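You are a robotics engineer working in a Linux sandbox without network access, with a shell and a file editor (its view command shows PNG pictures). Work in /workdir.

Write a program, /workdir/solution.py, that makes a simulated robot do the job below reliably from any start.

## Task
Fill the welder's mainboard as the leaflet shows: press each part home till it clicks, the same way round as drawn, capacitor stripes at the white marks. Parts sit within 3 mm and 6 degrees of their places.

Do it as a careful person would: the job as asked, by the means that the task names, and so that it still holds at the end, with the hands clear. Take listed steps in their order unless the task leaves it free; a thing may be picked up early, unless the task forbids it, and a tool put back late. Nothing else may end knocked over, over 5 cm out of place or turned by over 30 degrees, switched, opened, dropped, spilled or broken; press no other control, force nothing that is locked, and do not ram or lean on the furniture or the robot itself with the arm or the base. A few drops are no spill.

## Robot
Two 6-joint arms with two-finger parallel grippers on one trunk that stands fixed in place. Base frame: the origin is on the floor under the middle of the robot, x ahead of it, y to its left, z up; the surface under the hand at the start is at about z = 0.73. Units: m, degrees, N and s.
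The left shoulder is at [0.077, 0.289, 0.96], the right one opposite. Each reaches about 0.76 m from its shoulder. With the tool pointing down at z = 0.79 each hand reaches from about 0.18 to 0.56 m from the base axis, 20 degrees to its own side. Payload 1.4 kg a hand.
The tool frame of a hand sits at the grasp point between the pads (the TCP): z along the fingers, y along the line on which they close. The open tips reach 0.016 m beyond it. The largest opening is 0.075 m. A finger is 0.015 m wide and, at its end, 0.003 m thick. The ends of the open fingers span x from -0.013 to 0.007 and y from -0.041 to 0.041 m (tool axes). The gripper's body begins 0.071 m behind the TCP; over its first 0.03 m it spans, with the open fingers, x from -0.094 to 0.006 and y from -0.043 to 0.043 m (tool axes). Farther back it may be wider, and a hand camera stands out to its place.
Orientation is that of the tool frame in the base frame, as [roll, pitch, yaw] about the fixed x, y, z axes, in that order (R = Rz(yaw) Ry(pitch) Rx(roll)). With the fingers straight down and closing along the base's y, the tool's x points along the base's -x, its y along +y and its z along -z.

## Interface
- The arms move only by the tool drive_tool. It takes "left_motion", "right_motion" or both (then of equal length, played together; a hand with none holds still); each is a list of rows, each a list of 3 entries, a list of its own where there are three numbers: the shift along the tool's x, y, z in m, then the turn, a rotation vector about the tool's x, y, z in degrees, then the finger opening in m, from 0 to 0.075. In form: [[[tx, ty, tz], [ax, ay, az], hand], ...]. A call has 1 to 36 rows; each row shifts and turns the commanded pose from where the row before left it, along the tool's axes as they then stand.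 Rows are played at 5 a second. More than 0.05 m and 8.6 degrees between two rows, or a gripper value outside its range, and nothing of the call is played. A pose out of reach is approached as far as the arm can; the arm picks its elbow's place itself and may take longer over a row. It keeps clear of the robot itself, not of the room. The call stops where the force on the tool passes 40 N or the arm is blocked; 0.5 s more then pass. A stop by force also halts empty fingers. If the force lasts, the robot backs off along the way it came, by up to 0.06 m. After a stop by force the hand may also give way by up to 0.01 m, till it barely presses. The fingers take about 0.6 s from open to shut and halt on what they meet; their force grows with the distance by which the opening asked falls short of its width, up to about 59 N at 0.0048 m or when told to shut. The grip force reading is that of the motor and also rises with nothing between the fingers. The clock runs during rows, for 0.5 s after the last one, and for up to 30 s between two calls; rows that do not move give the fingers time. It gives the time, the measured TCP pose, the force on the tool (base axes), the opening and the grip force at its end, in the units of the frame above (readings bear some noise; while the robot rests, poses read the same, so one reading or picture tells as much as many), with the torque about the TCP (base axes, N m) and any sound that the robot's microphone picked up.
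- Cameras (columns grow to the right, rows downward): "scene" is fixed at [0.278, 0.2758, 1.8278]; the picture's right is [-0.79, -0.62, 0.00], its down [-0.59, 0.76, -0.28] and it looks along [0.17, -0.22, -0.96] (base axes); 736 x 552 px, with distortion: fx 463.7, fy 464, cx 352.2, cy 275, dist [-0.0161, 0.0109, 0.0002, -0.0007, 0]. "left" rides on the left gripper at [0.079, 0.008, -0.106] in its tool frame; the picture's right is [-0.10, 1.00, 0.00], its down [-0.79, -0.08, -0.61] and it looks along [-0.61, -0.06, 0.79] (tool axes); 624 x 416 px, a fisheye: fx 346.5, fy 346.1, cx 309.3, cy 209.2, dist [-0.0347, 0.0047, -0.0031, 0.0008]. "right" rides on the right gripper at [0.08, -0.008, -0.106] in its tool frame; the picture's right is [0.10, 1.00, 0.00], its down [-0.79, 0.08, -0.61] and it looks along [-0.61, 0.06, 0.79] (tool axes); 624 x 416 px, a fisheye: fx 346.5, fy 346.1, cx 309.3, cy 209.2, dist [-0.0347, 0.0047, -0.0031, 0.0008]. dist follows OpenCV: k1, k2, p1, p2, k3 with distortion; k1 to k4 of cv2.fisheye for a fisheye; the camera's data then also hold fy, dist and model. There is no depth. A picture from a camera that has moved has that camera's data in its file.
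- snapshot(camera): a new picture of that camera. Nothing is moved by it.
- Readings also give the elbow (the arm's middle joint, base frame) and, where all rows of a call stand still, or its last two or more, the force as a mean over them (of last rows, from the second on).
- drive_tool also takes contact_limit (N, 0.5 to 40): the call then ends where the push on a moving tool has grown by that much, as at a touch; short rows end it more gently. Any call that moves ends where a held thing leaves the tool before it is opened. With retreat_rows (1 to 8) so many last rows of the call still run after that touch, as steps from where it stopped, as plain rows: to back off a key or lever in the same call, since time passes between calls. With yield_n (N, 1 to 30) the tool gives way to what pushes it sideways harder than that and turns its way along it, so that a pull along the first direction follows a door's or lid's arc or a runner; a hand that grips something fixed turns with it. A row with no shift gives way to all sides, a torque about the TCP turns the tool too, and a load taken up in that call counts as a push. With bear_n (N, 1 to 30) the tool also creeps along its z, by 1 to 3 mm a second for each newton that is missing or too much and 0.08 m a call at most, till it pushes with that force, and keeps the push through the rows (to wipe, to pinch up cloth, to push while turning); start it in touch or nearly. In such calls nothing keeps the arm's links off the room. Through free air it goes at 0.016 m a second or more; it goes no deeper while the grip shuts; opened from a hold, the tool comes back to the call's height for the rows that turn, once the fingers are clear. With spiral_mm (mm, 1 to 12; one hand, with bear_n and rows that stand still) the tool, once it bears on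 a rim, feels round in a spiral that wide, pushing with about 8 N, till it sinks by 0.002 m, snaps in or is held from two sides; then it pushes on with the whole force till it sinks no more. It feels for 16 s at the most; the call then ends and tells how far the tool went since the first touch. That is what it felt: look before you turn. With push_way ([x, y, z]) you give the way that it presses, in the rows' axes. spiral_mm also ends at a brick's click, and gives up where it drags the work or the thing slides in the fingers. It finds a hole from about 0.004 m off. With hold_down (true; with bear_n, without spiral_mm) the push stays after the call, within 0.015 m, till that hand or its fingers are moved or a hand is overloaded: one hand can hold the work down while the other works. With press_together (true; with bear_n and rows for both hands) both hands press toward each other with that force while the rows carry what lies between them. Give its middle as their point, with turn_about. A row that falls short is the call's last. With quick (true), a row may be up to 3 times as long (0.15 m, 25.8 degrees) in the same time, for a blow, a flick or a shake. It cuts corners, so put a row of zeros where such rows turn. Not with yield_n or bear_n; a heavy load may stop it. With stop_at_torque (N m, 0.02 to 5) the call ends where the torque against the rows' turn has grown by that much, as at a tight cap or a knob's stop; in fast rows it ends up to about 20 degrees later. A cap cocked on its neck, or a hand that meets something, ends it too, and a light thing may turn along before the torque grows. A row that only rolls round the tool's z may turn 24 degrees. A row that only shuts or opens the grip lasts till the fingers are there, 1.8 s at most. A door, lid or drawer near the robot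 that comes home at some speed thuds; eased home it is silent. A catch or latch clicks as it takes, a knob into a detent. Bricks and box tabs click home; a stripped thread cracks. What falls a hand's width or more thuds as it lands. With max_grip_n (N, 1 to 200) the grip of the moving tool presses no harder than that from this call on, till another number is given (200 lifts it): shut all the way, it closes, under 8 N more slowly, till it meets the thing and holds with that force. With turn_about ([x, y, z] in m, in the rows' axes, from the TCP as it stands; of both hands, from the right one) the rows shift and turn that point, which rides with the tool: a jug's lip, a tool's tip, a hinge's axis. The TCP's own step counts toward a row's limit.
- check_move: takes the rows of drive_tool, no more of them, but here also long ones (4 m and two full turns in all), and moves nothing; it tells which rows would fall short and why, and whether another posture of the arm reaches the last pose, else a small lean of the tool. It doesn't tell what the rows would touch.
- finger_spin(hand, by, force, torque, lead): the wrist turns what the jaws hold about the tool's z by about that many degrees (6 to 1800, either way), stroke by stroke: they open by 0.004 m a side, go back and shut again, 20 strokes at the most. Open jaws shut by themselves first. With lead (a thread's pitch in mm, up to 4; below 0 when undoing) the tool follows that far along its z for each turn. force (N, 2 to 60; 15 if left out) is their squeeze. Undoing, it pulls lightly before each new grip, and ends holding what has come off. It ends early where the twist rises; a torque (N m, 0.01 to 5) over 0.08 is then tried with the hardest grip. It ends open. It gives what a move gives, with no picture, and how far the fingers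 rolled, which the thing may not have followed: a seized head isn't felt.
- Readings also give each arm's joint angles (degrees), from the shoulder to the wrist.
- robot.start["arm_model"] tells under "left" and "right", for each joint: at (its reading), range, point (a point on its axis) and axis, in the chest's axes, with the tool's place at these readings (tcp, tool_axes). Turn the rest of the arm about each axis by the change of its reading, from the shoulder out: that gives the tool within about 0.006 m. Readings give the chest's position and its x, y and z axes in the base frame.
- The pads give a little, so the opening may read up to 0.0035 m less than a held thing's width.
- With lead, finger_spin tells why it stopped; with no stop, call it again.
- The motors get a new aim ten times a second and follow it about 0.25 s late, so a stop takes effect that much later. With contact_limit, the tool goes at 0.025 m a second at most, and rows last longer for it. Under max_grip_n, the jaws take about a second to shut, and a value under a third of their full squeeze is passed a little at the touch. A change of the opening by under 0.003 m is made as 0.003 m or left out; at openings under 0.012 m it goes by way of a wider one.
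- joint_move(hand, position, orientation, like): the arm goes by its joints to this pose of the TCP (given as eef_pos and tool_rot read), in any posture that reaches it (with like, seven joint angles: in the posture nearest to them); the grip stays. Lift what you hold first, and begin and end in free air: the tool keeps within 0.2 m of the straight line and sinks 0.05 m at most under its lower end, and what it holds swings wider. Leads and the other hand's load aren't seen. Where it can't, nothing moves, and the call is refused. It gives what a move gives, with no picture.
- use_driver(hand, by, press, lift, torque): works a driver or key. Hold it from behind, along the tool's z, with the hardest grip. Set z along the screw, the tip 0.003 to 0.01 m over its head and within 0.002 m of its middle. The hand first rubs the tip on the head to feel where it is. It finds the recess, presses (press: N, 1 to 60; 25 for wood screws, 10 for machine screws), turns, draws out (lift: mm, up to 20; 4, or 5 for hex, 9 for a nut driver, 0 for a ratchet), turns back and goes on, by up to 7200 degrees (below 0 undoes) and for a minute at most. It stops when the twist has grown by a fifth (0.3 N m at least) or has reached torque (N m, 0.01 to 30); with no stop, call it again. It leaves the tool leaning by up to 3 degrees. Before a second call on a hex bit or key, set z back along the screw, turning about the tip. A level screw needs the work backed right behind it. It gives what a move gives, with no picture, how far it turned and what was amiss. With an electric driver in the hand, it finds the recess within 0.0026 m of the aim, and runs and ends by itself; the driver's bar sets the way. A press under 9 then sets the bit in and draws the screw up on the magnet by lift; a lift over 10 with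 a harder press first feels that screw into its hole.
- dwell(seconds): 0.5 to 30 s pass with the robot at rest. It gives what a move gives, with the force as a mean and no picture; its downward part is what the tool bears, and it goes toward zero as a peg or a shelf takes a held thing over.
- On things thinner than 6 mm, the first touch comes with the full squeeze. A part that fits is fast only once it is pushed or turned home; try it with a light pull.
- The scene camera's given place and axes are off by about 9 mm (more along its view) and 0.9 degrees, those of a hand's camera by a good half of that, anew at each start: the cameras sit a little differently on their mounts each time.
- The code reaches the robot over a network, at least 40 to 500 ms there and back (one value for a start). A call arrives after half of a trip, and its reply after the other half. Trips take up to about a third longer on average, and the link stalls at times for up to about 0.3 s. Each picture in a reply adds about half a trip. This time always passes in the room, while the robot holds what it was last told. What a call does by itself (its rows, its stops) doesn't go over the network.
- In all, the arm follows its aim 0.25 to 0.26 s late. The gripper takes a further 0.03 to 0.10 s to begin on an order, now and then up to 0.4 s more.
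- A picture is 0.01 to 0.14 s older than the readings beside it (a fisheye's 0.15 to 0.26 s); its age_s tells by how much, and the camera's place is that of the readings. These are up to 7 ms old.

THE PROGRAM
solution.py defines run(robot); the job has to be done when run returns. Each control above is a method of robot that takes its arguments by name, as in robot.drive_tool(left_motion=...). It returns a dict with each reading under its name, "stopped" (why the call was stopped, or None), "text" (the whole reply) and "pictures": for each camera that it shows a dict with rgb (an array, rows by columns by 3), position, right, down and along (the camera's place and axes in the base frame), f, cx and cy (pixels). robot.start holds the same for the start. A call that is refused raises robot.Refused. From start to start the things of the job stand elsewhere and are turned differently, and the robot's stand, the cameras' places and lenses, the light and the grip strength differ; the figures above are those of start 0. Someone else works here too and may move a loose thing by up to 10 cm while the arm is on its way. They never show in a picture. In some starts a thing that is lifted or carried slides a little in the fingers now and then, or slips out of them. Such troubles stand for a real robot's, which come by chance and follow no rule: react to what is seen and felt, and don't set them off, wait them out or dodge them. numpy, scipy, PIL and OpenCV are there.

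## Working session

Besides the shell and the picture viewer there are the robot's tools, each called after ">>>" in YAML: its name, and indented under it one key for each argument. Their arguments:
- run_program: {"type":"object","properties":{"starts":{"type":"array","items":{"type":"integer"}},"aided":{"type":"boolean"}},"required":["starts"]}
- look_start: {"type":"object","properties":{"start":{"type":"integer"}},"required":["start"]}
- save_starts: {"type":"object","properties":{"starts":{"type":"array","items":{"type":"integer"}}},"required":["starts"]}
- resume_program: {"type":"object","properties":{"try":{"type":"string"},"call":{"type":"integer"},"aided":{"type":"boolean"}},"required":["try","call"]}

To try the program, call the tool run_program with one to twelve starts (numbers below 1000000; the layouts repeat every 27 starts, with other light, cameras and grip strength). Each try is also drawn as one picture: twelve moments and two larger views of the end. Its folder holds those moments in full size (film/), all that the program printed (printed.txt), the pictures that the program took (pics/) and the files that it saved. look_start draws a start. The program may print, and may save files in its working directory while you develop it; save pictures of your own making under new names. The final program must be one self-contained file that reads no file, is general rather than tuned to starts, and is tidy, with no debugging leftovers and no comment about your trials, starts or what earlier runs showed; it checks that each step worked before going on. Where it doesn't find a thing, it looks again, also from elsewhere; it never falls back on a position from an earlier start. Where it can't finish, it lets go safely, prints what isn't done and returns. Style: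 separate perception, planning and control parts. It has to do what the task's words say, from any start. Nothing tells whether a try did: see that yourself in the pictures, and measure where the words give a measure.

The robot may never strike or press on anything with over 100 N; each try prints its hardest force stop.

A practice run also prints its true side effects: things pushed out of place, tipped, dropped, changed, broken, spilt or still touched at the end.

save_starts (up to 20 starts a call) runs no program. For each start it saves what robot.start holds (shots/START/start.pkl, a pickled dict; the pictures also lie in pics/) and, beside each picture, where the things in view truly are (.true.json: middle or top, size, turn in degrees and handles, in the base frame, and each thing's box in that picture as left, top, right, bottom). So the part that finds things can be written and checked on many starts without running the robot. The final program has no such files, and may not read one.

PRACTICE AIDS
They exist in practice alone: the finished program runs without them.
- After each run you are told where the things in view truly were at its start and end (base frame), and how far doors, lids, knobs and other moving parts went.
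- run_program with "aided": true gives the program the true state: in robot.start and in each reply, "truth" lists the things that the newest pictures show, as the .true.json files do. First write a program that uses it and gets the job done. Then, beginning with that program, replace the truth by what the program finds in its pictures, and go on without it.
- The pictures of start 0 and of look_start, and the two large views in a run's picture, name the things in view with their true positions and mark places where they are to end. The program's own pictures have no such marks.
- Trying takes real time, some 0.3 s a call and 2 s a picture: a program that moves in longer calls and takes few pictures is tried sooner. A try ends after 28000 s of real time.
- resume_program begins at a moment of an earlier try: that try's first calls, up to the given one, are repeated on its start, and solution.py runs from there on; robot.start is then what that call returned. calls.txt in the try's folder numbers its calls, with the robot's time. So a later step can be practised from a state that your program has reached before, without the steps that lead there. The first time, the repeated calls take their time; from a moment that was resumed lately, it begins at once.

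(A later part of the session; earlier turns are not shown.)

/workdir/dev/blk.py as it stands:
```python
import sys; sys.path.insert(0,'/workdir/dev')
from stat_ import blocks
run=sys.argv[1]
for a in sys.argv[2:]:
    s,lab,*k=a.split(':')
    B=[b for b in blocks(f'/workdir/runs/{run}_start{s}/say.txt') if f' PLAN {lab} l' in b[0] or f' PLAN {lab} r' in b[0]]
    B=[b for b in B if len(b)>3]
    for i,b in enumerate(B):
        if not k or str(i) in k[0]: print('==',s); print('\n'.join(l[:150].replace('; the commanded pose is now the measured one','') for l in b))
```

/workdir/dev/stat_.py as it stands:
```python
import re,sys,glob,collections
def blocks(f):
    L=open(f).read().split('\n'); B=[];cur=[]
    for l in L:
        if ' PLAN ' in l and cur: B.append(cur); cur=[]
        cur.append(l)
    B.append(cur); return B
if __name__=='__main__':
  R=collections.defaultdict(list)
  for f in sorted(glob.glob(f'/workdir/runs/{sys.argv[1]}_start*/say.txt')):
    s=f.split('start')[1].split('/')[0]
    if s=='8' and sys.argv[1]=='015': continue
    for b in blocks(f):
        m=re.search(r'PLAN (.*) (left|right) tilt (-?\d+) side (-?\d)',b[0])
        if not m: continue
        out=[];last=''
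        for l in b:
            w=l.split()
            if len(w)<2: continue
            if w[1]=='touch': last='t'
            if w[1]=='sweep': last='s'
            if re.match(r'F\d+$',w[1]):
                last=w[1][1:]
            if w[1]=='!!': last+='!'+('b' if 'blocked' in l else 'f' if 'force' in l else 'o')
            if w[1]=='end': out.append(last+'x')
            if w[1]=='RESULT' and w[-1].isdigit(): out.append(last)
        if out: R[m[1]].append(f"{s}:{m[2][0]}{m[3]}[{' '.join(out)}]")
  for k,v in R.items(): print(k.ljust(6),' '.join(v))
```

View /tmp/a.png

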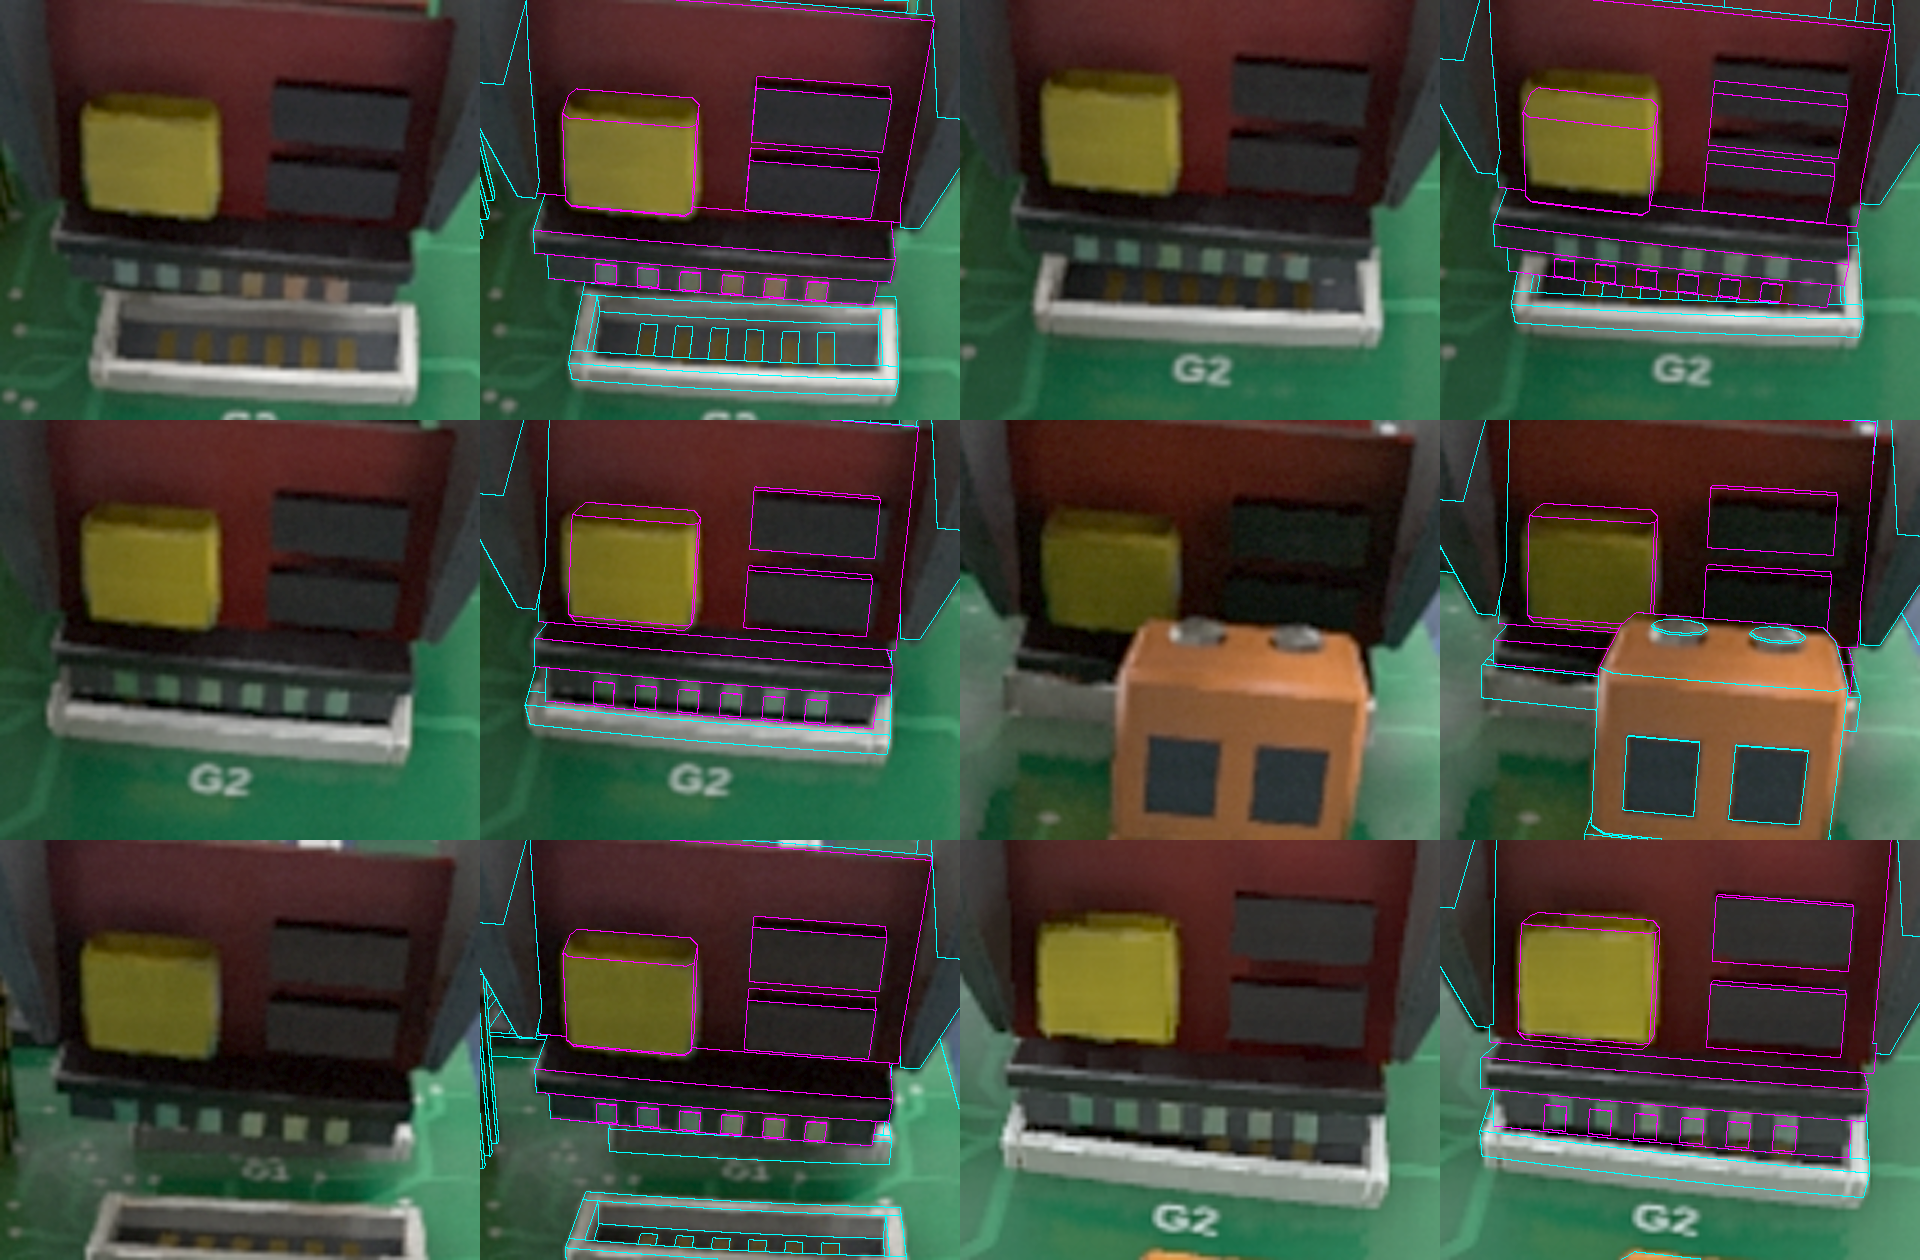

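```bash
cd /workdir/runs; python3 ../dev/blk.py 015 13:F1 13:F2 15:F2 10:F2 7:F2 16:F2 11:F1
```

```text
== 13
  29 PLAN F1 left tilt 10 side 0 cost 0.0 [0.384 0.307 0.726] 
  31 look True [] [ 3.4 -0.9 -0.1 -0.1 -0.5  2.1] 0.76
  33 down [ 0.8  0.2 -2.  -0.1  0.1  0.1] [-0.5 -0.2 -0.1  0.  -0.3  0.2] 0.62
  36 down [ 1.   0.2 -1.1 -0.1 -0.1  0. ] [-3.3 -0.1 -0.4  0.1 -0.4 -0.6] 0.51
  39 shut 36.9 [-0.7  1.  -0.7  0.2 -0.4  0.3]
  44 hover  [-2.6 -2.3 25.1] [-0.5  0.8  0. ] b0.83 p0.63 1.5 free0.63 [-0.5  2.   0. ]  
  46 hover  [ 0.6 -0.   9.4] [-0.4 -1.3  1.3] b0.82 p0.55 1.3 free0.56 [0.5 0.8 0. ]  
  48 aim    [0.3 3.4 8.5] [ 0.4 -0.7  0. ]   
  50 touch  [1.  3.  7.2] [ 0.4 -0.7 -0.1]   
  51 F6     [0.9 2.5 7.1] [-0.3 -0.3  0. ]   F6.8
  52 F13    [2.1 2.1 4.9] [-0.3 -0.3 -0.1]   F16.7
  53 F19    [2.3 1.8 3.6] [-0.4 -0.3 -0.2]   F23.1
  54 F25    [ 1.3 -0.5  1. ] [-0.8 -0.2 -0.1]   F28.6
  55 F25    [1.7 1.9 2.5] [-4.5 -0.2 -0.1]   F25.4
  56 F28    [ 0.9 -0.5  1.9] [ 3.7 -0.3 -0.1]   F25.4
  57 F29    [ 1.1 -1.4 -2.7] [-0.6 -0.2 -0.1]   F28.3
  59 end    [0.9 3.4 7.7] [ 0.3  0.3 -0.4] b0.82 p0.50 1.5 free0.48 [0.1 1.4 0. ]  
  63 hover  [-0.1  2.4 26.1] [-0.3 -0.7  1.4] b0.83 p0.51 1.5 free0.51 [ 1.7 -0.1  0. ]  
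  65 hover  [-0.   4.9 11.2] [0.8 0.  0. ] b0.83 p0.55 1.4 free0.54 [1.3 0.2 0. ]  
  66 aim    [0.2 1.8 8.9] [ 0.1 -0.1 -0.1]   
  68 touch  [1.1 1.1 7.1] [-0.   0.  -0.3]   
  69 F6     [0.  1.3 6.2] [-0.1  0.  -0. ]   F10.2
  70 F13    [-1.2  1.3  4.4] [-0.2  0.1  0.1]   F17.8
  71 F19    [0.7 0.1 3. ] [-0.3  0.2 -0.2]   F21.5
  72 F25    [ 1.4 -2.5  0.4] [-0.6  0.4 -0.4]   F29.3
  73 F25    [ 0.9 -0.1  1.7] [-4.3  0.5 -0.5]   F27.0
  74 heard  snap
  74 F28    [ 0.1 -4.  -3.6] [3.3 0.7 0.4]  SNAP F29.2
  75 RESULT F1 1
== 13
  77 PLAN F2 left tilt 0 side 0 cost 7.4 [0.276 0.138 0.727] 
  79 look True [] [ 6.3 -0.1 -2.1  0.  -0.2 -1.8] 0.64
  81 down [ 2.2 -1.3 -1.8 -0.5 -0.4  0.2] [-1.2  0.4 -0.  -0.  -0.2  0.5] 0.52
  84 down [ 2.7 -0.4 -4.5 -0.  -0.6  0.1] [-3.5 -1.1 -0.5  0.2 -0.   0.4] 0.48
  85 shut 36.9 [-1.2 -1.7 -0.4  0.1 -0.7  0.2]
  90 hover  [-0.2 -0.2 24.2] [-0.3  0.  -0.5] b0.79 p0.63 -0.4 free0.63 [ 1.9 -3.1 -0. ]  
  92 hover  [ 1.8  4.  12.9] [ 0.6 -0.4  0.1] b0.79 p0.66 -0.4 free0.66 [ 1.6 -2.4 -0. ]  
  94 aim    [1.1 1.4 7.7] [-0.1 -0.2 -0.1]   
  96 touch  [0.6 2.  7.1] [-0.1 -0.1  0. ]   
  97 F6     [-0.1  1.9  6.4] [-0.1 -0.   0. ]   F10.5
  98 F13    [0.6 1.6 5. ] [-0.1 -0.  -0. ]   F17.1
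  99 F19    [1.  1.4 3.5] [-0.2  0.1 -0.1]   F23.0
 100 F25    [ 1.2 -0.7  0.9] [-0.3  0.6 -0.2]   F28.1
 101 F25    [0.8 1.8 2. ] [-3.9  1.7 -0.2]   F25.7
 102 F28    [-0.7 -1.4  2.3] [ 4.1  2.9 -0.2]   F24.3
 103 F30    [-0.1 -1.6 -2.1] [ 0.2  4.3 -0.7]   F29.5
 105 end    [0.9 0.4 5.2] [ 0.6  4.5 -1.8] b0.79 p0.66 -0.9 free0.66 [ 1.3 -2.7 -0. ]  
 109 hover  [-0.2 -0.  24.7] [-0.5  0.2  0. ] b0.79 p0.64 -1.0 free0.62 [ 0.9 -2.3 -0. ]  
 111 hover  [-0.2 -0.8  8.2] [-0.6  0.1 -0.5] b0.78 p0.67 -0.8 free0.68 [ 0.8 -1.8 -0. ]  
 112 aim    [0.5 2.1 7.8] [0.1 0.1 0.3]   
 114 touch  [1.4 2.4 7.1] [0.2 0.1 0.2]   
 115 F6     [1.4 1.9 6.3] [0.1 0.1 0.1]   F7.9
 116 F13    [0.  2.7 4.7] [0.1 0.2 0.3]   F18.1
 117 F19    [0.1 2.5 3.5] [0.1 0.3 0.2]   F23.4
 118 F25    [ 0.8 -0.1  1.1] [-0.2  0.5  0. ]   F28.6
 119 F25    [0.8 2.5 2.2] [-3.2  1.2 -0.1]   F26.2
 120 F28    [0.7 0.8 2.7] [ 4.8  1.3 -0.3]   F24.2
 121 F30    [0.7 0.8 0.1] [ 0.5  1.7 -1. ]   F28.8
 123 end    [1.3 2.9 6.5] [ 0.9  1.4 -1. ] b0.78 p0.65 -0.8 free0.65 [ 1.  -2.2 -0. ]  
 127 hover  [-1.3  0.  23.9] [-0.4 -0.2  1.1] b0.80 p0.65 -1.0 free0.64 [ 0.8 -2.1 -0. ]  
 129 hover  [ 1.1  1.2 11. ] [ 0.  -0.3 -0.3] b0.78 p0.71 -0.8  
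 130 aim    [0.1 2.8 7.8] [0.4 0.1 0.2]   
 132 touch  [1.3 2.2 6.3] [0.3 0.1 0. ]   
 133 F6     [0.4 2.5 5.5] [0.2 0.1 0.2]   F7.4
 134 heard  snap
 134 F13    [-0.6 -0.1 -1.8] [-0.4  0.3 -0.2]  SNAP F14.7
 135 RESULT F2 2
== 15
  52 PLAN F2 left tilt 5 side 0 cost 2.2 [0.298 0.256 0.73 ] 
  54 look True [] [ 5.9 -1.7 -3.  -0.  -0.3  2. ] 0.74
  56 down [ 1.9 -0.3 -1.9 -0.2 -0.3 -0. ] [-0.7  0.2 -0.1  0.1 -0.1 -2. ] 0.67
  62 down [-1.5 -0.7 -2.1 -0.1 -0.  -0. ] [-3.2  0.6 -0.3  0.  -0.3 -0.4] 0.65
  67 shut 36.7 [-0.3 -1.8 -1.1 -0.4 -1.2 -0.5]
  72 hover  [-0.7  0.1 24.7] [-0.4  0.5  0.1] b0.79 p0.58 0.7 free0.58 [ 0.8 -0.3 -0. ]  
  74 hover  [ 1.3  4.2 13.3] [ 0.6 -0.6 -0.2] b0.78 p0.69 0.9 free0.69 [ 0.8 -0.  -0. ]  
  76 aim    [0.5 2.1 8. ] [-0.2 -0.9  0.1]   
  78 touch  [1.2 1.5 6.6] [-0.4 -0.9  0.1]   
  79 F6     [1.7 1.4 5.8] [-0.2 -0.2  0. ]   F10.5
  80 F13    [1.  1.3 4.2] [-0.3 -0.1  0.1]   F17.1
  81 F19    [1.9 0.6 2.9] [-0.3 -0.1  0. ]   F23.7
  82 F25    [ 1.1 -1.6  0.4] [-0.7  0.1  0. ]   F28.2
  83 F25    [1.5 0.4 1.5] [-4.1  1.2 -0.1]   F25.7
  84 F28    [ 1.6 -3.   0.5] [4.  2.1 0.2]   F24.1
  85 F30    [ 1.3 -3.  -4. ] [-0.1  3.5 -0.1]   F28.8
  87 end    [ 2.1 -0.   5.5] [ 0.4  3.7 -0.7] b0.76 p0.67 0.9 free0.67 [ 0.4  0.5 -0. ]  
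  91 hover  [-1.   0.1 26.6] [-0.6  0.6 -0.1] b0.80 p0.55 0.8 free0.53 [-1.5  2.9 -0. ]  
  93 hover  [ 1.1  3.3 11.8] [ 0.1  0.2 -0.2] b0.78 p0.71 0.9  
  95 aim    [1.6 2.8 8.2] [-0.   0.2 -0. ]   
  97 touch  [1.3 3.6 6.5] [0.  0.2 0.1]   
  98 F6     [1.5 3.5 6. ] [0.1 0.2 0. ]   F12.1
  99 F13    [0.7 3.3 4.2] [-0.   0.3  0.1]   F18.3
 100 F19    [2.  2.3 2.9] [-0.1  0.4 -0.1]   F23.3
 101 F25    [0.7 0.6 0.1] [-0.5  0.6 -0. ]   F29.7
 102 F25    [1.  2.6 1.5] [-4.2  1.3 -0.2]   F26.7
 103 F28    [0.3 0.7 1.4] [ 3.9  1.5 -0.2]   F23.3
 104 F30    [ 0.7 -0.  -3.3] [-0.9  1.7 -0.7]   F28.9
 106 end    [1.1 3.1 6.5] [ 0.1  1.4 -1. ] b0.78 p0.71 0.8  
 110 hover  [-1.7  1.  26.1] [-0.6  0.3  0.2] b0.80 p0.56 1.0 free0.53 [-2.7  4.8 -0. ]  
 112 hover  [-0.5  3.  11.8] [ 0.2  0.2 -0. ] b0.76 p0.71 0.9  
 115 aim    [0.5 1.9 8. ] [-0.2 -0.3 -0. ]   
 117 touch  [2.  1.3 7. ] [-0.2 -0.4 -0.2]   
 118 F6     [1.1 1.7 6.2] [-0.1  0.   0.2]   F12.4
 119 F13    [2.2 1.1 4.5] [-0.2  0.   0.1]   F19.1
 120 F19    [1.4 0.5 2.7] [-0.3  0.1  0.2]   F23.9
 121 F25    [ 1.  -1.3  0.6] [-0.4  0.4  0. ]   F30.0
 122 F25    [1.1 0.6 1.5] [-3.8  1.5 -0.2]   F26.7
 123 F28    [ 0.7 -2.6  1.4] [4.6 2.1 0.2]   F22.9
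 124 F30    [ 0.6 -2.7 -3.9] [ 0.8  3.4 -0.1]   F29.7
 126 end    [1.7 0.1 5.5] [ 1.5  3.3 -0.4] b0.77 p0.67 0.7 free0.66 [ 0.3  0.4 -0. ]  
 128 RESULT F2 put back
== 15
 135 PLAN F2 left tilt 10 side 0 cost 1.5 [0.357 0.162 0.731] 
 137 look True [] [ 0.2 -0.3  0.1 -0.1 -0.4 -1. ] 0.81
 139 down [ 1.7  1.2 -3.1  0.1 -0.3  0.3] [-1.5 -1.2 -0.1  0.1 -0.3 -0.1] 0.68
 142 down [ 2.6 -1.4 -0.1 -0.2 -0.5  0.1] [-1.3  1.5 -0.5  0.2 -0.3  0. ] 0.49
 143 shut 36.7 [ 0.3 -0.5 -0.1 -0.2 -0.4 -0.1]
 148 hover  [-1.2  0.4 24.4] [-0.6  0.3 -0.5] b0.80 p0.71 -0.2  
 150 hover  [ 0.2  3.  10.8] [ 0.  -0.1  0.4] b0.77 p0.69 -0.7 free0.68 [ 1.8 -2.4  0. ]  
 151 aim    [0.4 2.7 8.3] [ 0.  -0.2  0.1]   
 153 touch  [-1.1 -0.2  5. ] [-0.8 -0.  -0.2]   
 154 heard  snap
 154 F6     [-1.2 -0.4  0.2] [-0.2 -0.2 -0.2]  SNAP F6.6
 155 RESULT F2 0
== 10
  53 PLAN F2 left tilt 20 side 0 cost 0.7 [0.457 0.32  0.728] 
  55 look True [] [-0.3 -0.4 -1.4 -0.  -0.1 -4.7] 0.78
  57 down [-0.1 -0.8 -4.2  0.1  0.1 -0.2] [-0.2 -0.3  0.   0.1 -0.3  0.2] 0.49
  60 down [-0.6 -1.3 -1.9 -0.2  0.  -0.2] [-4.2  0.8 -0.3  0.2 -0.4 -0.4] 0.43
  62 shut 36.9 [-0.6  0.7 -0.6 -0.1 -0.9  0.2]
  67 hover  [-0.6  1.3 23.5] [-0.4 -0.2 -0. ] b0.84 p0.55 1.9 free0.56 [ 6.1 -2.6  0. ]  
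  69 hover  [ 0.   3.9 13.1] [ 0.3  0.1 -0.5] b0.83 p0.57 2.1 free0.58 [-1.4  3.2  0. ]  
  70 aim    [0.2 2.2 8.9] [-0.2  0.1  0.1]   
  72 touch  [-0.7  2.7  8.5] [-0.1  0.1  0.2]   
  73 F6     [0.6 1.9 7.7] [-0.2  0.1  0. ]   F11.6
  74 F13    [-0.7  1.9  6.2] [-0.3  0.   0.2]   F17.4
  75 F19    [-0.1 -0.8  4.2] [-0.6  0.2 -0. ]   F24.0
  76 F25    [-1.5 -3.6 -1.3] [-1.4  0.5  0. ]   F28.7
  77 F25    [-0.9 -1.1  0.5] [-5.1  0.7  0.2]   F28.1
  78 F28    [-2.1 -3.5  2.2] [2.6 0.5 0.6]   F24.2
  79 F30    [-2.3 -5.8 -2.4] [-2.1  0.7  0.8]   F28.8
  81 end    [0.2 2.2 7.4] [-0.5 -0.1  1.5] b0.81 p0.61 1.8 free0.63 [2.2 0.2 0. ]  
  85 hover  [-0.6  1.6 24.1] [ 0.1  0.9 -0.4] b0.84 p0.56 1.9 free0.58 [2.1 0.5 0. ]  
  87 hover  [1.  0.1 9.7] [-0.2  0.1  0. ] b0.81 p0.56 1.7 free0.58 [ 3.7 -1.   0. ]  
  90 aim    [0.6 1.  7.8] [ 0.   0.5 -0. ]   
  92 touch  [-0.6  1.   6.7] [-0.1  0.6  0. ]   
  93 F6     [-0.1  0.5  5.8] [-0.3  0.2 -0. ]   F11.7
  94 heard  snap
  94 F13    [-0.7 -3.1 -1.6] [-0.9  0.3 -0.5]  SNAP F15.1
  95 RESULT F2 1
== 7
  55 PLAN F2 left tilt 10 side 0 cost 0.0 [0.321 0.317 0.729] 
  57 look True [] [ 1.   1.1 -0.7 -0.1 -0.4  0.9] 0.76
  59 down [-1.7  0.7 -2.6  0.2  0.7  0. ] [-0.6  0.  -0.  -0.  -0.2 -0. ] 0.56
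  63 down [-3.4 -0.5 -0.6 -0.   0.5 -0.1] [-2.3  0.8 -0.2  0.  -0.3  0.3] 0.61
  65 shut 36.9 [-1.3 -0.3 -0.8 -0.6 -0.5  0.2]
  70 hover  [ 1.4  4.4 25.9] [ 0.6 -0.5  0.4] b0.82 p0.74 2.0  
  72 hover  [ 0.6  4.9 12.3] [ 0.6  1.1 -1.1] b0.80 p0.71 2.2  
  74 aim    [1.3 1.8 8.7] [-0.5  0.4  0.1]   
  76 touch  [1.5 1.4 8.1] [-0.6  0.3  0.1]   
  77 F6     [2.5 1.1 8.2] [-0.1  0.2 -0.1]   F9.7
  78 F13    [0.1 1.  5.7] [-0.3  0.3  0.2]   F15.6
  79 F19    [ 0.  -0.4  3.7] [-0.5  0.4  0.1]   F22.1
  80 F25    [-0.1 -2.2  1.2] [-0.7  0.6  0.1]   F27.4
  81 F25    [ 0.3 -1.7  2.8] [-4.7  1.8 -1.2]   F26.1
  82 F28    [-0.5 -3.9  0.9] [ 3.6  2.7 -1.1]   F23.6
  83 F30    [-0.4 -3.8 -3.5] [-0.6  4.3 -1.4]   F29.5
  85 end    [ 0.9 -0.9  5.3] [ 0.2  4.3 -1.8] b0.79 p0.67 1.3 free0.67 [0.3 1.  0. ]  
  89 hover  [-1.4  3.2 27. ] [ 0.1  0.6 -0.4] b0.81 p0.72 1.5  
  91 hover  [ 0.3  3.5 11. ] [ 0.2 -0.9  1. ] b0.80 p0.68 1.2 free0.70 [0.3 1.  0. ]  
  92 aim    [0.3 3.4 8.8] [ 0.4 -0.2  0.1]   
  94 touch  [0.2 2.4 6.4] [ 0.2  0.  -0. ]   
  95 F6     [0.5 1.9 5.9] [ 0.1  0.  -0.1]   F9.4
  96 heard  snap
  96 F13    [ 1.3 -1.9 -1.8] [-0.3  0.1  0.4]  SNAP F14.7
  97 RESULT F2 1
== 16
  75 PLAN F2 left tilt 30 side 0 cost 2.9 [0.395 0.191 0.725] 
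  77 look True [] [ 5.  -0.4 -2.7  0.1 -0.4 -8.6] 0.68
  79 down [ 2.  -0.3 -1.9 -0.3 -0.5  0.2] [ 0.8  8.3 -0.1 -0.5  0.   5.2] 0.49
  83 down [-2.1  0.8 -3.2  0.1  0.6  0.1] [-8.4  2.1 -0.5  0.1 -0.1  0.9] 0.47
  86 shut 36.9 [-0.9  0.2 -0.7 -0.  -1.8 -0.2]
  91 hover  [-1.5  1.1 23.7] [-0.4  1.2 -0.3] b0.76 p0.21 1.9 free0.28 [ 3.6 -0.  -0. ]  
  93 hover  [ 0.4  2.2 10.5] [ 0.1 -0.8  0.4] b0.76 p0.62 0.7 free0.62 [ 2.7 -0.8  0. ]  
  93 aim    [ 0.4  2.2 10.5] [ 0.1 -0.8  0.4]   
  95 touch  [-0.4  1.   7.5] [-0.2 -0.6  0.4]   
  96 F6     [-0.9  0.6  6.5] [-0.1  0.1  0.1]   F10.5
  97 F13    [ 0.8 -1.4  5.4] [-0.3  0.2 -0.4]   F16.8
  98 F19    [-2.3 -4.7  2.7] [-1.   0.4 -0.1]   F23.8
  99 F25    [-3.  -8.1 -2. ] [-1.7  0.7 -0.3]   F27.4
 100 F25    [-2.2 -6.1 -0.3] [-5.5  0.6 -0.1]   F27.0
 101 heard  snap
 101 F28    [-4.7 -9.1 -4.5] [1.8 0.2 0.4]  SNAP F19.9
 102 RESULT F2 0
== 11
  29 PLAN F1 left tilt 10 side 0 cost 0.0 [0.487 0.297 0.729] 
  31 look True [] [ 6.3 -0.1 -5.3  0.2 -0.5 -4.2] 0.7
  33 down [-0.3  0.1 -3.7 -0.1  0.   0.2] [ 9.1 -4.3 -0.1 -0.  -0.   1.2] 0.51
  39 down [-0.2  0.7 -2.6  0.  -0.   0.1] [ 6.6  6.3 -0.   0.1  0.  -1.3] 0.15
== 11
  45 PLAN F1 left tilt 20 side 0 cost 2.6 [0.521 0.385 0.727] 
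  47 look True [] [ 1.9  2.1 -4.   0.2 -0.4 -2.8] 0.68
  49 down [ 1.5 -1.1 -5.3  0.1  0.1 -0.1] [ 1.3 -0.5  0.   0.  -0.2  1.4] 0.49
  53 down [-0.9 -2.1 -3.1 -0.4  0.1 -0.1] [-5.5 -2.4 -0.7  0.4 -0.2  1.5] 0.44
== 11
  57 PLAN F1 left tilt 15 side 0 cost 4.3 [0.519 0.385 0.726] 
  60 look True [] [ 4.7  2.1 -3.1  0.  -0.3 -2.7] 0.69
  62 down [ 1.7  1.7 -4.1  0.5 -0.1 -0. ] [-0.2  0.1  0.  -0.  -0.2  1.5] 0.52
  65 down [-1.9 -0.3 -3.4  0.1  0.5 -0. ] [-4.4 -1.6 -0.7  0.3 -0.2  1.6] 0.45
  67 shut 36.7 [ 1.  -0.6 -1.1  0.5 -0.9 -0.2]
  72 hover  [ 1.5  2.3 23.9] [-0.3 -0.5  0.5] b0.83 p0.55 1.4 free0.53 [ 0.6  0.9 -0. ]  
  74 hover  [-1.3  2.8  9.7] [ 0.  -0.1  0.5] b0.81 p0.45 1.1 free0.44 [0.5 0.7 0. ]  
  78 aim    [0.8 1.8 7.3] [-0.4 -0.7 -0.1]   
  80 touch  [0.6 2.2 5.7] [-0.3 -0.8 -0.1]   
  81 F6     [1.4 1.4 5. ] [-0.3 -0.6 -0.1]   F11.1
  82 F13    [-0.3 -1.6  1.5] [-0.9 -0.6 -0.2]   F16.2
  83 F19    [ 1.7 -4.3 -0.5] [-1.2 -0.5 -0.5]   F23.9
  84 F25    [-1.1 -5.7 -3.9] [-1.6 -0.3 -0.3]   F29.6
  85 heard  snap
  85 !! stopped in row 5 (left hand): the force on the tool passed its limit at 40 N (the readings are from after the stop); the commanded pose is now
  85 RESULT F1 0
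```

```bash
cd /workdir/runs; python3 ../dev/blk.py 015 7:C4 16:C4 15:C4 10:C4 12:C3 5:C4
```

```text
== 7
 519 PLAN C4 left tilt 40 side 0 cost 2.5 [0.56  0.448 0.721] 
 522 look True [] [-0.8 -3.2 -0.8 -0.7  0.4  1.2] 0.96
 524 down [ 0.1  1.5 -1.9  0.  -0.3 -0. ] [ 0.6  0.   2.3 -0.7  0.   0.1] 0.94
 526 down [-0.4  0.6 -6.2 -0.1  0.2  0.1] [-1.2  0.5 -0.8 -0.5  0.2 -0.1] 0.96
 528 shut 33.5 [-0.8 -1.3 -1.3 -0.7  0.  -0.1]
 533 hover  [13.6 14.7 56.3] [ 0.5 -3.4 -0.7] b0.16 p0.78 -3.3  
 535 hover  [-1.4 -8.1 14.7] [-5.3 -0.4 -0.2] b0.20 p0.74 -3.2  
 536 !! stopped in row 4 (left hand): the force on the tool passed its limit at 40 N (the readings are from after the stop); the commanded pose is now
 537 end    [ -8.1 -17.7  10.6] [-5.7 -0.4  0. ] b0.79 p0.75 -2.4  
 543 hover  [ -4.4 -12.2  34.6] [-4.9 -0.6 -0.6] b0.12 p0.63 2.7 free0.67 [ 6.9  2.5 15.1]  
 545 hover  [-12.7 -22.4  13.2] [-6.4  0.5  0.1] b0.79 p0.80 -0.5  
 546 !! stopped in row 7 (left hand): the arm was blocked []
 547 end    [-22.8 -32.4 -12. ] [-9.1  2.6  1.9] b0.08 p0.71 0.4  
 553 hover  [-13.5 -24.2   6.5] [-6.8  0.7 -1.3] b0.77 p0.74 0.9  
 555 hover  [-15.6 -23.1   6. ] [-6.9  1.2  0.3] b0.77 p0.79 0.6  
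 556 !! stopped in row 7 (left hand): the force on the tool passed its limit at 40 N (the readings are from after the stop); the commanded pose is now
 557 end    [-17.5 -27.6  -9.5] [-8.4  2.6  1.3] b0.11 p0.78 0.3  
 558 !! stopped in row 10 (left hand): the arm was blocked ['out of reach, approached as far as the arm ca
 561 RESULT C4 put back
 562 !! stopped in row 13 (left hand): the arm was blocked []
 562 RESULT C4 Halted
 565 !! stopped in row 13 (left hand): the arm was blocked []
 566 heard  thud, thud
 566 !! None ["out of reach, approached as far as the arm can: row 2 (row 2: the arm can't take that pose from this posture; short by 0.009 m and 2.0 
 568 search
== 7
 574 PLAN C4 left tilt 40 side 0 cost 4.2 [0.55  0.27  0.722] 
 576 look True [('capacitor', array([0.607, 0.339, 0.718]))] [ 0.3  0.7 -2.8  0.7  1.   1.9] 0.95
 576 search
 607 !! stopped in row 2 (right hand): the force on the tool passed its limit at 40 N (the readings are from after the stop); the commanded pose is no
== 7
 611 PLAN C4 left tilt 40 side 0 cost 4.2 [0.513 0.393 0.718] 
 614 look True [] [-2.5 -4.2  3.9 -0.8  0.2 -0.5] 0.94
 616 down [-2.4  3.   6.   0.2 -0.7 -0.4] [ 0.7 -0.   2.7 -0.4  0.6  0.2] 0.95
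 622 down [-1.2  0.9  3.4  0.1 -0.3  0.2] [-0.9 -1.5 -1.  -0.4  0.7  0.1] 0.93
 627 shut 33.5 [ 0.8  0.4  2.5  0.  -1.2  0.2]
 632 hover  [-5.3 -2.6 23.8] [-6.6  0.3  1.1] b0.76 p0.86 1.6  
 634 hover  [-3.5 -3.8 10.7] [-6.6  0.2 -0.3] b0.71 p0.88 1.5  
 639 aim    [-2.9 -8.   7.1] [-8.2 -0.1  0. ]   
 641 touch  [-1.  -3.6  3. ] [-8.2 -0.1  0. ]   
 643 sweep  [0.3 0.7 2.8] [-9.  -0.1  0.2] b0.72 p0.88 1.7  
 644 F6     [-1.4 -0.4  4.9] [-0.4  0.4 -0.1]   F4.7
 645 F13    [ 0.9 -4.  -2.2] [-1.2  0.5 -0.5]   F16.0
 646 heard  snap
 646 !! stopped in row 7 (left hand): the arm was blocked []
 646 RESULT C4 0
 650 search
 680 !! stopped in row 4 (right hand): the force on the tool passed its limit at 40 N (the readings are from after the stop); the commanded pose is no
== 16
 577 PLAN C4 left tilt 40 side 0 cost 3.5 [0.518 0.4   0.721] 
 580 look True [] [-0.5 -2.3  0.9  0.  -0.4  1.2] 0.94
 582 down [-6.5  1.3 -8.2  0.   1.  -0.6] [ 1.3 -0.1  1.1 -0.2  0.4  0.3] 0.95
 588 down [-5.2 -0.  -5.3 -0.1  0.5 -0. ] [-1.6  0.4 -0.   0.3  1.2 -0.2] 0.94
 593 shut 33.4 [-0.8  0.7 -1.1 -0.  -1.1 -0.5]
 598 hover  [-2.4  5.2 36. ] [-4.8  0.8  0.2] b0.76 p0.83 0.7  
 600 hover  [-1.4  1.5 23.8] [-5.3  0.3  0.2] b0.82 p0.83 0.7  
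 605 aim    [-0.2 -2.3 17.2] [-7.1 -0.3 -0.2]   
 607 touch  [5.4 8.5 7.5] [-6.8 -0.3 -0.1]   
 609 sweep  [-5.4 27.4 16.8] [-4.1 -0.5  1. ] b0.77 p0.80 1.0  
 610 end    [-5.5 27.6 16.8] [-4.1 -0.5  0.8] b0.77 p0.80 1.0  
 614 hover  [ 2.  -4.2 25.3] [-6.  -0.4  0.5] b0.82 p0.84 0.8  
 616 hover  [ 2.5 -0.9 20.3] [-4.8 -0.3  0. ] b0.82 p0.83 0.8  
 620 aim    [-0.4 -5.2 10.5] [-6.   0.8  0.2]   
 622 touch  [-3.9 -5.9  5.6] [-6.4  1.1  0.5]   
 624 sweep  [-8.1 24.9 18.4] [-2.5 -0.3  1.4] b0.78 p0.78 1.2  
 625 end    [-8.5 25.1 18.5] [-2.4 -0.2  1. ] b0.77 p0.78 1.2  
 629 hover  [-1.2  2.3 35.1] [-5.1  1.5  1.6] b0.80 p0.82 0.7  
 631 hover  [-0.6  4.4 19.3] [-4.9  0.4  0.5] b0.82 p0.82 0.8  
 632 aim    [-0.  -1.4 11.2] [-6.3  0.4  0.1]   
 634 touch  [-3.5 -3.5  4.2] [-7.1  0.9  0.4]   
 636 sweep  [-13.2  15.5  10.6] [-5.1  0.4  1.9] b0.77 p0.79 1.2  
 637 end    [-13.2  15.5  10.3] [-5.   0.5  1.8] b0.78 p0.81 1.2  
 639 RESULT C4 put back
== 16
 648 PLAN C4 left tilt 40 side 0 cost 5.3 [0.568 0.26  0.72 ] 
 650 look True [] [-0.3  0.6 -0.6 -0.3 -0.1  0.6] 0.93
 652 down [ 1.9  1.3 -3.7  0.6  0.2 -0.5] [ 0.6 -0.6  1.5 -0.2  0.3 -0.1] 0.93
 658 down [-0.6  0.3 -7.8  0.3  0.7 -0.1] [-1.5  0.6  0.9 -0.   0.6 -0.3] 0.9
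 663 shut 33.4 [-2.9  2.  -2.5 -0.3  0.9 -0.2]
 668 hover  [-5.5  4.3 29.3] [-5.9  0.1  0.7] b0.77 p0.88 -0.2  
 670 hover  [-2.9 -2.2 15.1] [-6.2  0.4  0.6] b0.73 p0.75 0.3  
 675 aim    [-2.7 -1.6  8.3] [-6.   0.8  0.1]   
 677 touch  [0.7 2.5 5.1] [-5.5  0.7 -0. ]   
 679 sweep  [1.5 4.8 6.2] [-6.8  1.5 -1.5] b0.70 p0.90 -0.4  
 680 F6     [-8. 24.  8.] [2.9 0.4 2. ]   F0.7
 682 end    [-8.8 25.4  9.2] [3.4 0.4 2.2] b0.75 p0.78 0.1  
 686 hover  [-0.8 -1.2 33.8] [-5.  -0.4  0.3] b0.80 p0.88 0.1  
 688 hover  [-2.  -5.  15.5] [-6.8  0.2 -0.1] b0.72 p0.71 1.9  
 690 aim    [-0.  -5.9  9.3] [-6.6  0.6  0.3]   
 692 touch  [-1.1 -5.5  5.6] [-6.7  0.9  0.5]   
 694 sweep  [1.  2.2 3.7] [-7.   1.  -0.1] b0.70 p0.90 -0.5  
 695 F6     [0.9 1.7 4. ] [-0.1  0.6 -0.4]   F3.5
 696 F13    [ 1.6 -1.  -1.6] [-0.7  0.9 -0.6]   F14.4
 697 heard  snap
 697 !! stopped in row 7 (left hand): the arm was blocked []
 697 RESULT C4 1
== 15
 612 PLAN C4 left tilt 40 side 0 cost 2.4 [0.542 0.415 0.727] 
 615 look True [] [-1.3 -2.1 -0.3 -0.2 -0.5  0.7] 0.93
 617 down [ -7.7   0.6 -11.7  -0.6   1.8   0.6] [ 0.   0.5  3.2 -0.5 -0.1  0.2] 0.92
 623 down [-6.   0.4 -9.8 -0.3  1.   0.3] [-1.5  0.1 -1.6 -0.2  0.3  0.1] 0.94
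 628 shut 33.6 [-1.7  1.4 -0.5 -0.1 -0.7  0.3]
 633 hover  [-6.9  1.7 35.2] [-5.2  1.7  1.6] b0.80 p0.88 1.4  
 635 hover  [-4.9 -3.2 14.5] [-6.7  1.8 -0.3] b0.72 p0.88 1.6  
 640 aim    [-1.6 -5.9 11.5] [-7.2  0.2  0.1]   
 642 touch  [-0.9  0.2  1.8] [-7.1  0.4  0.3]   
 644 sweep  [1.  1.7 3.3] [-7.9  0.9 -1.4] b0.75 p0.91 1.4  
 645 F6     [-10.5  15.3   1.3] [1.2 1.  1.7]   F1.0
 647 end    [-5.  29.  19.7] [ 3.  -0.2  2.1] b0.74 p0.87 1.7  
 651 hover  [-3.3  1.3 35.4] [-5.9  1.   1.9] b0.78 p0.87 1.6  
 653 hover  [-1.2 -3.4 15.1] [-5.4  0.9 -0.8] b0.74 p0.90 1.7  
 655 aim    [-0.1 -5.6 11.9] [-6.8  0.1 -0.1]   
 657 touch  [4.9 0.9 3.1] [-6.6  0.  -0.2]   
 659 sweep  [10.4 11.9 10.9] [-6.6 -0.2 -1.9] b0.24 p0.91 1.6  
 660 end    [10.5 12.1 10.7] [-6.6 -0.3 -1.9] b0.23 p0.89 1.4  
 661 !! None ['out of reach, approached as far as the arm can: row 3 (row 3: the arm is stretched; short by 0.012 m and 1.0 degrees)']
 667 hover  [-0.9 -2.5 25.8] [-6.5 -0.1  0.1] b0.14 p0.91 1.6  
 669 hover  [-4.7 -6.4  8. ] [-7.1  1.  -0.1] b0.71 p0.92 1.4  
 673 aim    [ 0.4 -2.3  9.2] [-5.5 -0.2 -0.4]   
 675 touch  [ 1.  -1.9  3.4] [-5.5 -0.3 -0.6]   
 677 sweep  [0.8 1.6 4.5] [-5.3 -0.4 -0.8] b0.72 p0.90 1.6  
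 678 F6     [1.  0.6 5.7] [ 0.2 -0.1  0.1]   F4.2
 679 heard  snap
 679 F13    [ 2.3 -3.  -5.2] [-0.1 -0.3 -0.1]  SNAP F14.0
 680 RESULT C4 2
== 10
 645 PLAN C4 left tilt 40 side 0 cost 3.0 [0.517 0.402 0.724] 
 648 look True [] [-4.3 -5.7  1.  -0.   0.6 -0.7] 0.93
 650 down [-11.3   2.4 -14.3  -0.4   2.2   0.3] [ 1.3  0.1  0.7  0.   0.5 -0. ] 0.95
 656 down [-10.2  -0.6  -9.8  -0.1   1.5  -0.1] [-1.8  0.1  0.2  0.1  0.7  0.1] 0.94
 658 shut 33.5 [-0.7  0.7 -0.6 -0.  -1.8 -0.4]
 663 hover  [-5.3  7.6 32.6] [-5.7  0.6  0.1] b0.81 p0.89 0.3  
 665 hover  [-6.4  4.3 13.8] [-6.   1.7  1.7] b0.63 p0.89 0.6  
 670 aim    [ 5.5 15.5 28. ] [-2.8 -0.5 -0.6]   
 672 touch  [ 9.5 34.   4.3] [-2.2 -0.7 -0.3]   
 673 !! None ['out of reach, approached as far as the arm can: row 1 (row 1: the arm is stretched; short by 0.006 m and 1.0 degrees)']
 676 end    [13.1 29.8  4.4] [-3.5 -1.3 -2.1] b0.41 p0.88 0.3  
 680 hover  [  4.7 -11.6  20.2] [-7.5  0.2  0.3] b0.81 p0.85 1.0  
 682 hover  [ 2.1 -8.4 11.9] [-6.1  0.3 -0.8] b0.77 p0.85 0.9  
 686 aim    [ 1.7 -6.5 11.2] [-5.3  0.3 -0.2]   
 688 touch  [-1.8 -8.9  4.5] [-6.   0.6 -0. ]   
 690 sweep  [1.1 1.2 5.2] [-5.3 -0.  -0.9] b0.75 p0.85 0.7  
 691 F6     [1.7 1.  5.1] [ 0.4  0.1 -0.1]   F2.5
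 692 F13    [ 2.2 -1.6 -1.6] [ 0.1  0.2 -0.3]   F14.7
 693 heard  snap
 693 !! stopped in row 7 (left hand): the arm was blocked []
 693 RESULT C4 1
== 12
 680 PLAN C3 left tilt 40 side 0 cost 2.4 [0.607 0.414 0.721] 
 683 look True [] [ 0.1 -1.2 -0.7  0.5  0.2  0.2] 0.94
 685 down [-6.1 -2.4 -9.  -0.6  0.9 -0.3] [-0.8  0.1  1.6  0.3  0.7  0.1] 0.95
 688 down [ -7.5  -2.3 -13.3  -0.3   1.1   0. ] [-1.2  0.1  0.8 -0.   0.9  0.3] 0.96
 691 shut 33.7 [-0.7 -0.7 -0.3  0.2 -1.2  0.1]
 696 hover  [-4.8  4.  28.9] [-5.6  0.   0.5] b0.81 p0.93 0.1  
 698 hover  [-1.3 10.7 33.7] [-4.2 -0.7  0.1] b0.83 p0.91 -0.1  
 703 aim    [1.3 1.8 7.6] [-6.  -0.7  0. ]   
 705 touch  [-0.3  4.   4.3] [-6.9 -0.1  0.3]   
 707 sweep  [0.5 3.8 5.7] [-7.9 -0.3 -0. ] b0.72 p0.92 -0.0  
 708 F6     [ 8.8 26.  41.1] [ 5.3 -2.  -0.2]   F6.8
 710 end    [ 7.6 24.7 36.4] [ 4.2 -1.4 -0.3] b0.21 p0.88 0.6  
 714 hover  [-2.2  5.8 29.2] [-4.6 -0.3  0.1] b0.81 p0.92 -0.0  
 716 hover  [-0.8  6.5 25.2] [-4.3 -1.   0.5] b0.78 p0.92 0.1  
 721 aim    [ 2.  -0.9  8.4] [-6.  -0.9 -0.1]   
 723 touch  [0.5 1.8 4.4] [-6.6 -0.4  0.1]   
 725 sweep  [0.6 2.1 3.5] [-7.9 -0.  -0.4] b0.67 p0.91 0.5  
 726 F6     [ 3.2 28.7 26.2] [ 5.4 -1.1  0.3]   F4.3
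 728 end    [ 4.1 31.5 24.4] [ 4.1 -1.   0.5] b0.76 p0.86 0.7  
 732 hover  [-1.3  7.6 28.3] [-5.  -0.5  1. ] b0.81 p0.93 0.1  
 734 hover  [ 1.9 14.3 33.3] [-3.5 -0.7 -0.3] b0.83 p0.92 0.1  
 739 aim    [1.6 1.9 9.1] [-6.3 -0.5  0.1]   
 741 touch  [0.1 4.4 5. ] [-6.9  0.   0.5]   
 743 sweep  [2.9 2.3 5.6] [-7.8 -0.4  0.1] b0.73 p0.91 0.3  
 744 F6     [ 3.5 30.2 29.2] [ 6.  -1.2  0.9]   F4.3
 746 end    [ 2.3 28.6 24.6] [ 4.2 -0.5  0.4] b0.81 p0.86 1.1  
 748 RESULT C3 put back
== 12
 757 PLAN C3 left tilt 40 side 0 cost 4.3 [0.564 0.48  0.722] 
 759 look True [] [ 0.1 -0.1 -0.   0.5 -0.2  1.9] 0.97
 761 down [-5.4  0.8 -9.1  0.2  1.2 -0.6] [-0.9 -0.5  1.2  0.3  1.2 -0.4] 0.78
 767 down [ -6.2   0.3 -10.2  -0.4   1.7   0.2] [-0.5 -0.4  0.9 -0.   0.9  0.4] 0.93
 769 shut 33.7 [-0.  -0.  -0.5  0.2 -0.5 -1. ]
 774 hover  [-6.4 -4.1 19.3] [-6.1  0.9  1. ] b0.78 p0.86 0.4  
 776 hover  [-3.2 -0.9 10.4] [-6.1  0.6 -0. ] b0.76 p0.87 0.4  
 781 aim    [-1.1 -0.9 10.6] [-7.1 -0.3  0.3]   
 783 touch  [-3.   2.3  3.3] [-7.5  0.1  0.5]   
 785 sweep  [0.  0.9 2.8] [-9.4  0.2  0.1] b0.71 p0.86 0.5  
 786 F6     [ 7.8 24.8 41.2] [ 5.5 -2.3 -0.4]   F7.9
 788 end    [ 2.7 12.8 23.3] [ 2.3 -0.7 -1.1] b0.16 p0.87 0.5  
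 792 hover  [-6.2 -2.1 25.2] [-5.3 -0.2  0.4] b0.78 p0.86 0.7  
 794 hover  [-1.7  2.8 16.3] [-5.2 -0.4  0.4] b0.76 p0.85 0.5  
 799 aim    [ 1.6 -0.5  9.4] [-5.7 -0.7 -0. ]   
 801 touch  [0.7 1.8 6.7] [-6.5 -0.2  0.1]   
 803 sweep  [-0.   0.9  3.2] [-9.   0.5 -0. ] b0.72 p0.85 0.4  
 804 F6     [ 5.  17.7 30.5] [ 4.  -1.2 -0.5]   F6.7
 806 end    [0.3 1.2 7.9] [ 0.1  0.6 -0.2] b0.75 p0.81 0.8  
 810 hover  [-4.8  5.  24.8] [-5.5 -0.1  1.2] b0.80 p0.86 0.5  
 812 hover  [-3.9  3.6  8.5] [-5.6  0.2  0. ] b0.75 p0.85 0.5  
 817 aim    [-2.   2.3  6.3] [-6.2  0.6  0.5]   
 819 touch  [-0.2 10.9  7.6] [-5.4  0.4  0.5]   
 821 sweep  [-4.8 32.2  9.5] [-3.1  0.4 -0.3] b0.70 p0.86 0.4  
 822 end    [-5.6 31.8 10.1] [-2.7  0.4 -0. ] b0.77 p0.85 0.4  
 823 !! None ['out of reach, approached as far as the arm can: row 3 (row 3: the arm is stretched; short by 0.01 m and 0.0 degrees)']
 828 RESULT C3 put back
== 12
 874 PLAN C3 left tilt 40 side 0 cost 6.5 [0.565 0.36  0.719] 
 877 look True [] [-1.1 -0.1  4.3  0.3 -0.2  0.1] 0.91
 879 down [-0.2  2.9 -3.2  0.4 -0.3  0.3] [-0.4 -0.8  0.7  0.   0.5 -0.1] 0.95
 882 down [-0.7  2.1 -3.4  0.2  0.2  0.2] [-1.5 -0.6  1.7  0.   0.9  0.2] 0.86
 884 shut 33.7 [-0.7  0.6 -0.6  0.1 -0.2  0.2]
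 889 hover  [ 0.7 -9.2 21. ] [-6.  -0.5 -1. ] b0.74 p0.93 -0.9  
 891 hover  [-0.8 -7.9 11.9] [-6.9  0.2 -1. ] b0.72 p0.88 -0.8  
 892 aim    [ 0.6 -5.   8.5] [-6.3 -0.3 -0.1]   
 894 touch  [ 0.3 -7.   3.2] [-6.6 -0.1 -0. ]   
 896 sweep  [0.5 2.3 3.9] [-5.9 -0.6 -0.1] b0.69 p0.87 -0.6  
 897 F6     [-1.4 -1.3  3.3] [-0.8  0.6 -0.3]   F4.6
 898 heard  snap
 898 F13    [-1.1 -4.2 -3.8] [-1.3  1.  -0.5]  SNAP F16.9
 899 RESULT C3 0
 901 search
== 5
 679 PLAN C4 left tilt 40 side 0 cost 2.8 [0.538 0.391 0.725] 
 681 look True [] [ 0.7 -1.5  3.4 -0.3  0.1  0. ] 0.95
 683 down [-2.7  2.3 -5.3  0.2  0.2  0. ] [-0.3  0.2  1.6  0.4  0.3 -0. ] 0.94
 686 down [-3.3  1.3 -6.7 -0.   0.3 -0. ] [-0.9  0.2  0.7  0.4  0.3  0.3] 0.89
 688 shut 33.5 [ 0.6  0.3 -0.2 -0.5 -1.1 -0.3]
 693 hover  [-4.5  0.9 30.8] [-6.   0.4  0.4] b0.84 p0.92 0.0  
 695 hover  [-2.2  0.4 15.2] [-6.1  0.3  0.2] b0.78 p0.90 -0.2  
 700 aim    [ 0.8  3.1 25. ] [-5.5 -0.1  0.2]   
 702 touch  [ 2.2 13.2 13.3] [-5.2 -0.3  0.5]   
 704 sweep  [-7.5 36.1 18.9] [-4.1 -1.  -0.8] b0.43 p0.89 0.1  
 705 end    [-7.9 32.8 20.5] [-2.7 -0.5  0.2] b0.65 p0.89 0.1  
 706 !! None ['out of reach, approached as far as the arm can: row 1 (row 1: the arm is stretched; short by 0.019 m and 1.0 degrees)']
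 712 hover  [ 2.5 -9.1 18.9] [-6.9 -0.3 -0.6] b0.79 p0.85 0.1  
 714 hover  [  0.  -10.5   7.5] [-6.9 -0.   0.2] b0.78 p0.90 0.6  
 716 aim    [ 0.1 -7.6  9.1] [-6.3 -0.1 -0.1]   
 718 touch  [  1.  -10.7   4.6] [-6.7  0.2 -0.3]   
 720 sweep  [0.9 1.5 4.7] [-6.   0.  -1.3] b0.80 p0.89 -0.3  
 721 F6     [1.5 0.6 4.9] [-0.1  0.1 -0.2]   F3.2
 722 F13    [ 1.3 -2.  -1.2] [-0.6  0.4 -0.3]   F12.6
 723 heard  snap
 723 !! stopped in row 7 (left hand): the arm was blocked []
 723 RESULT C4 1
```

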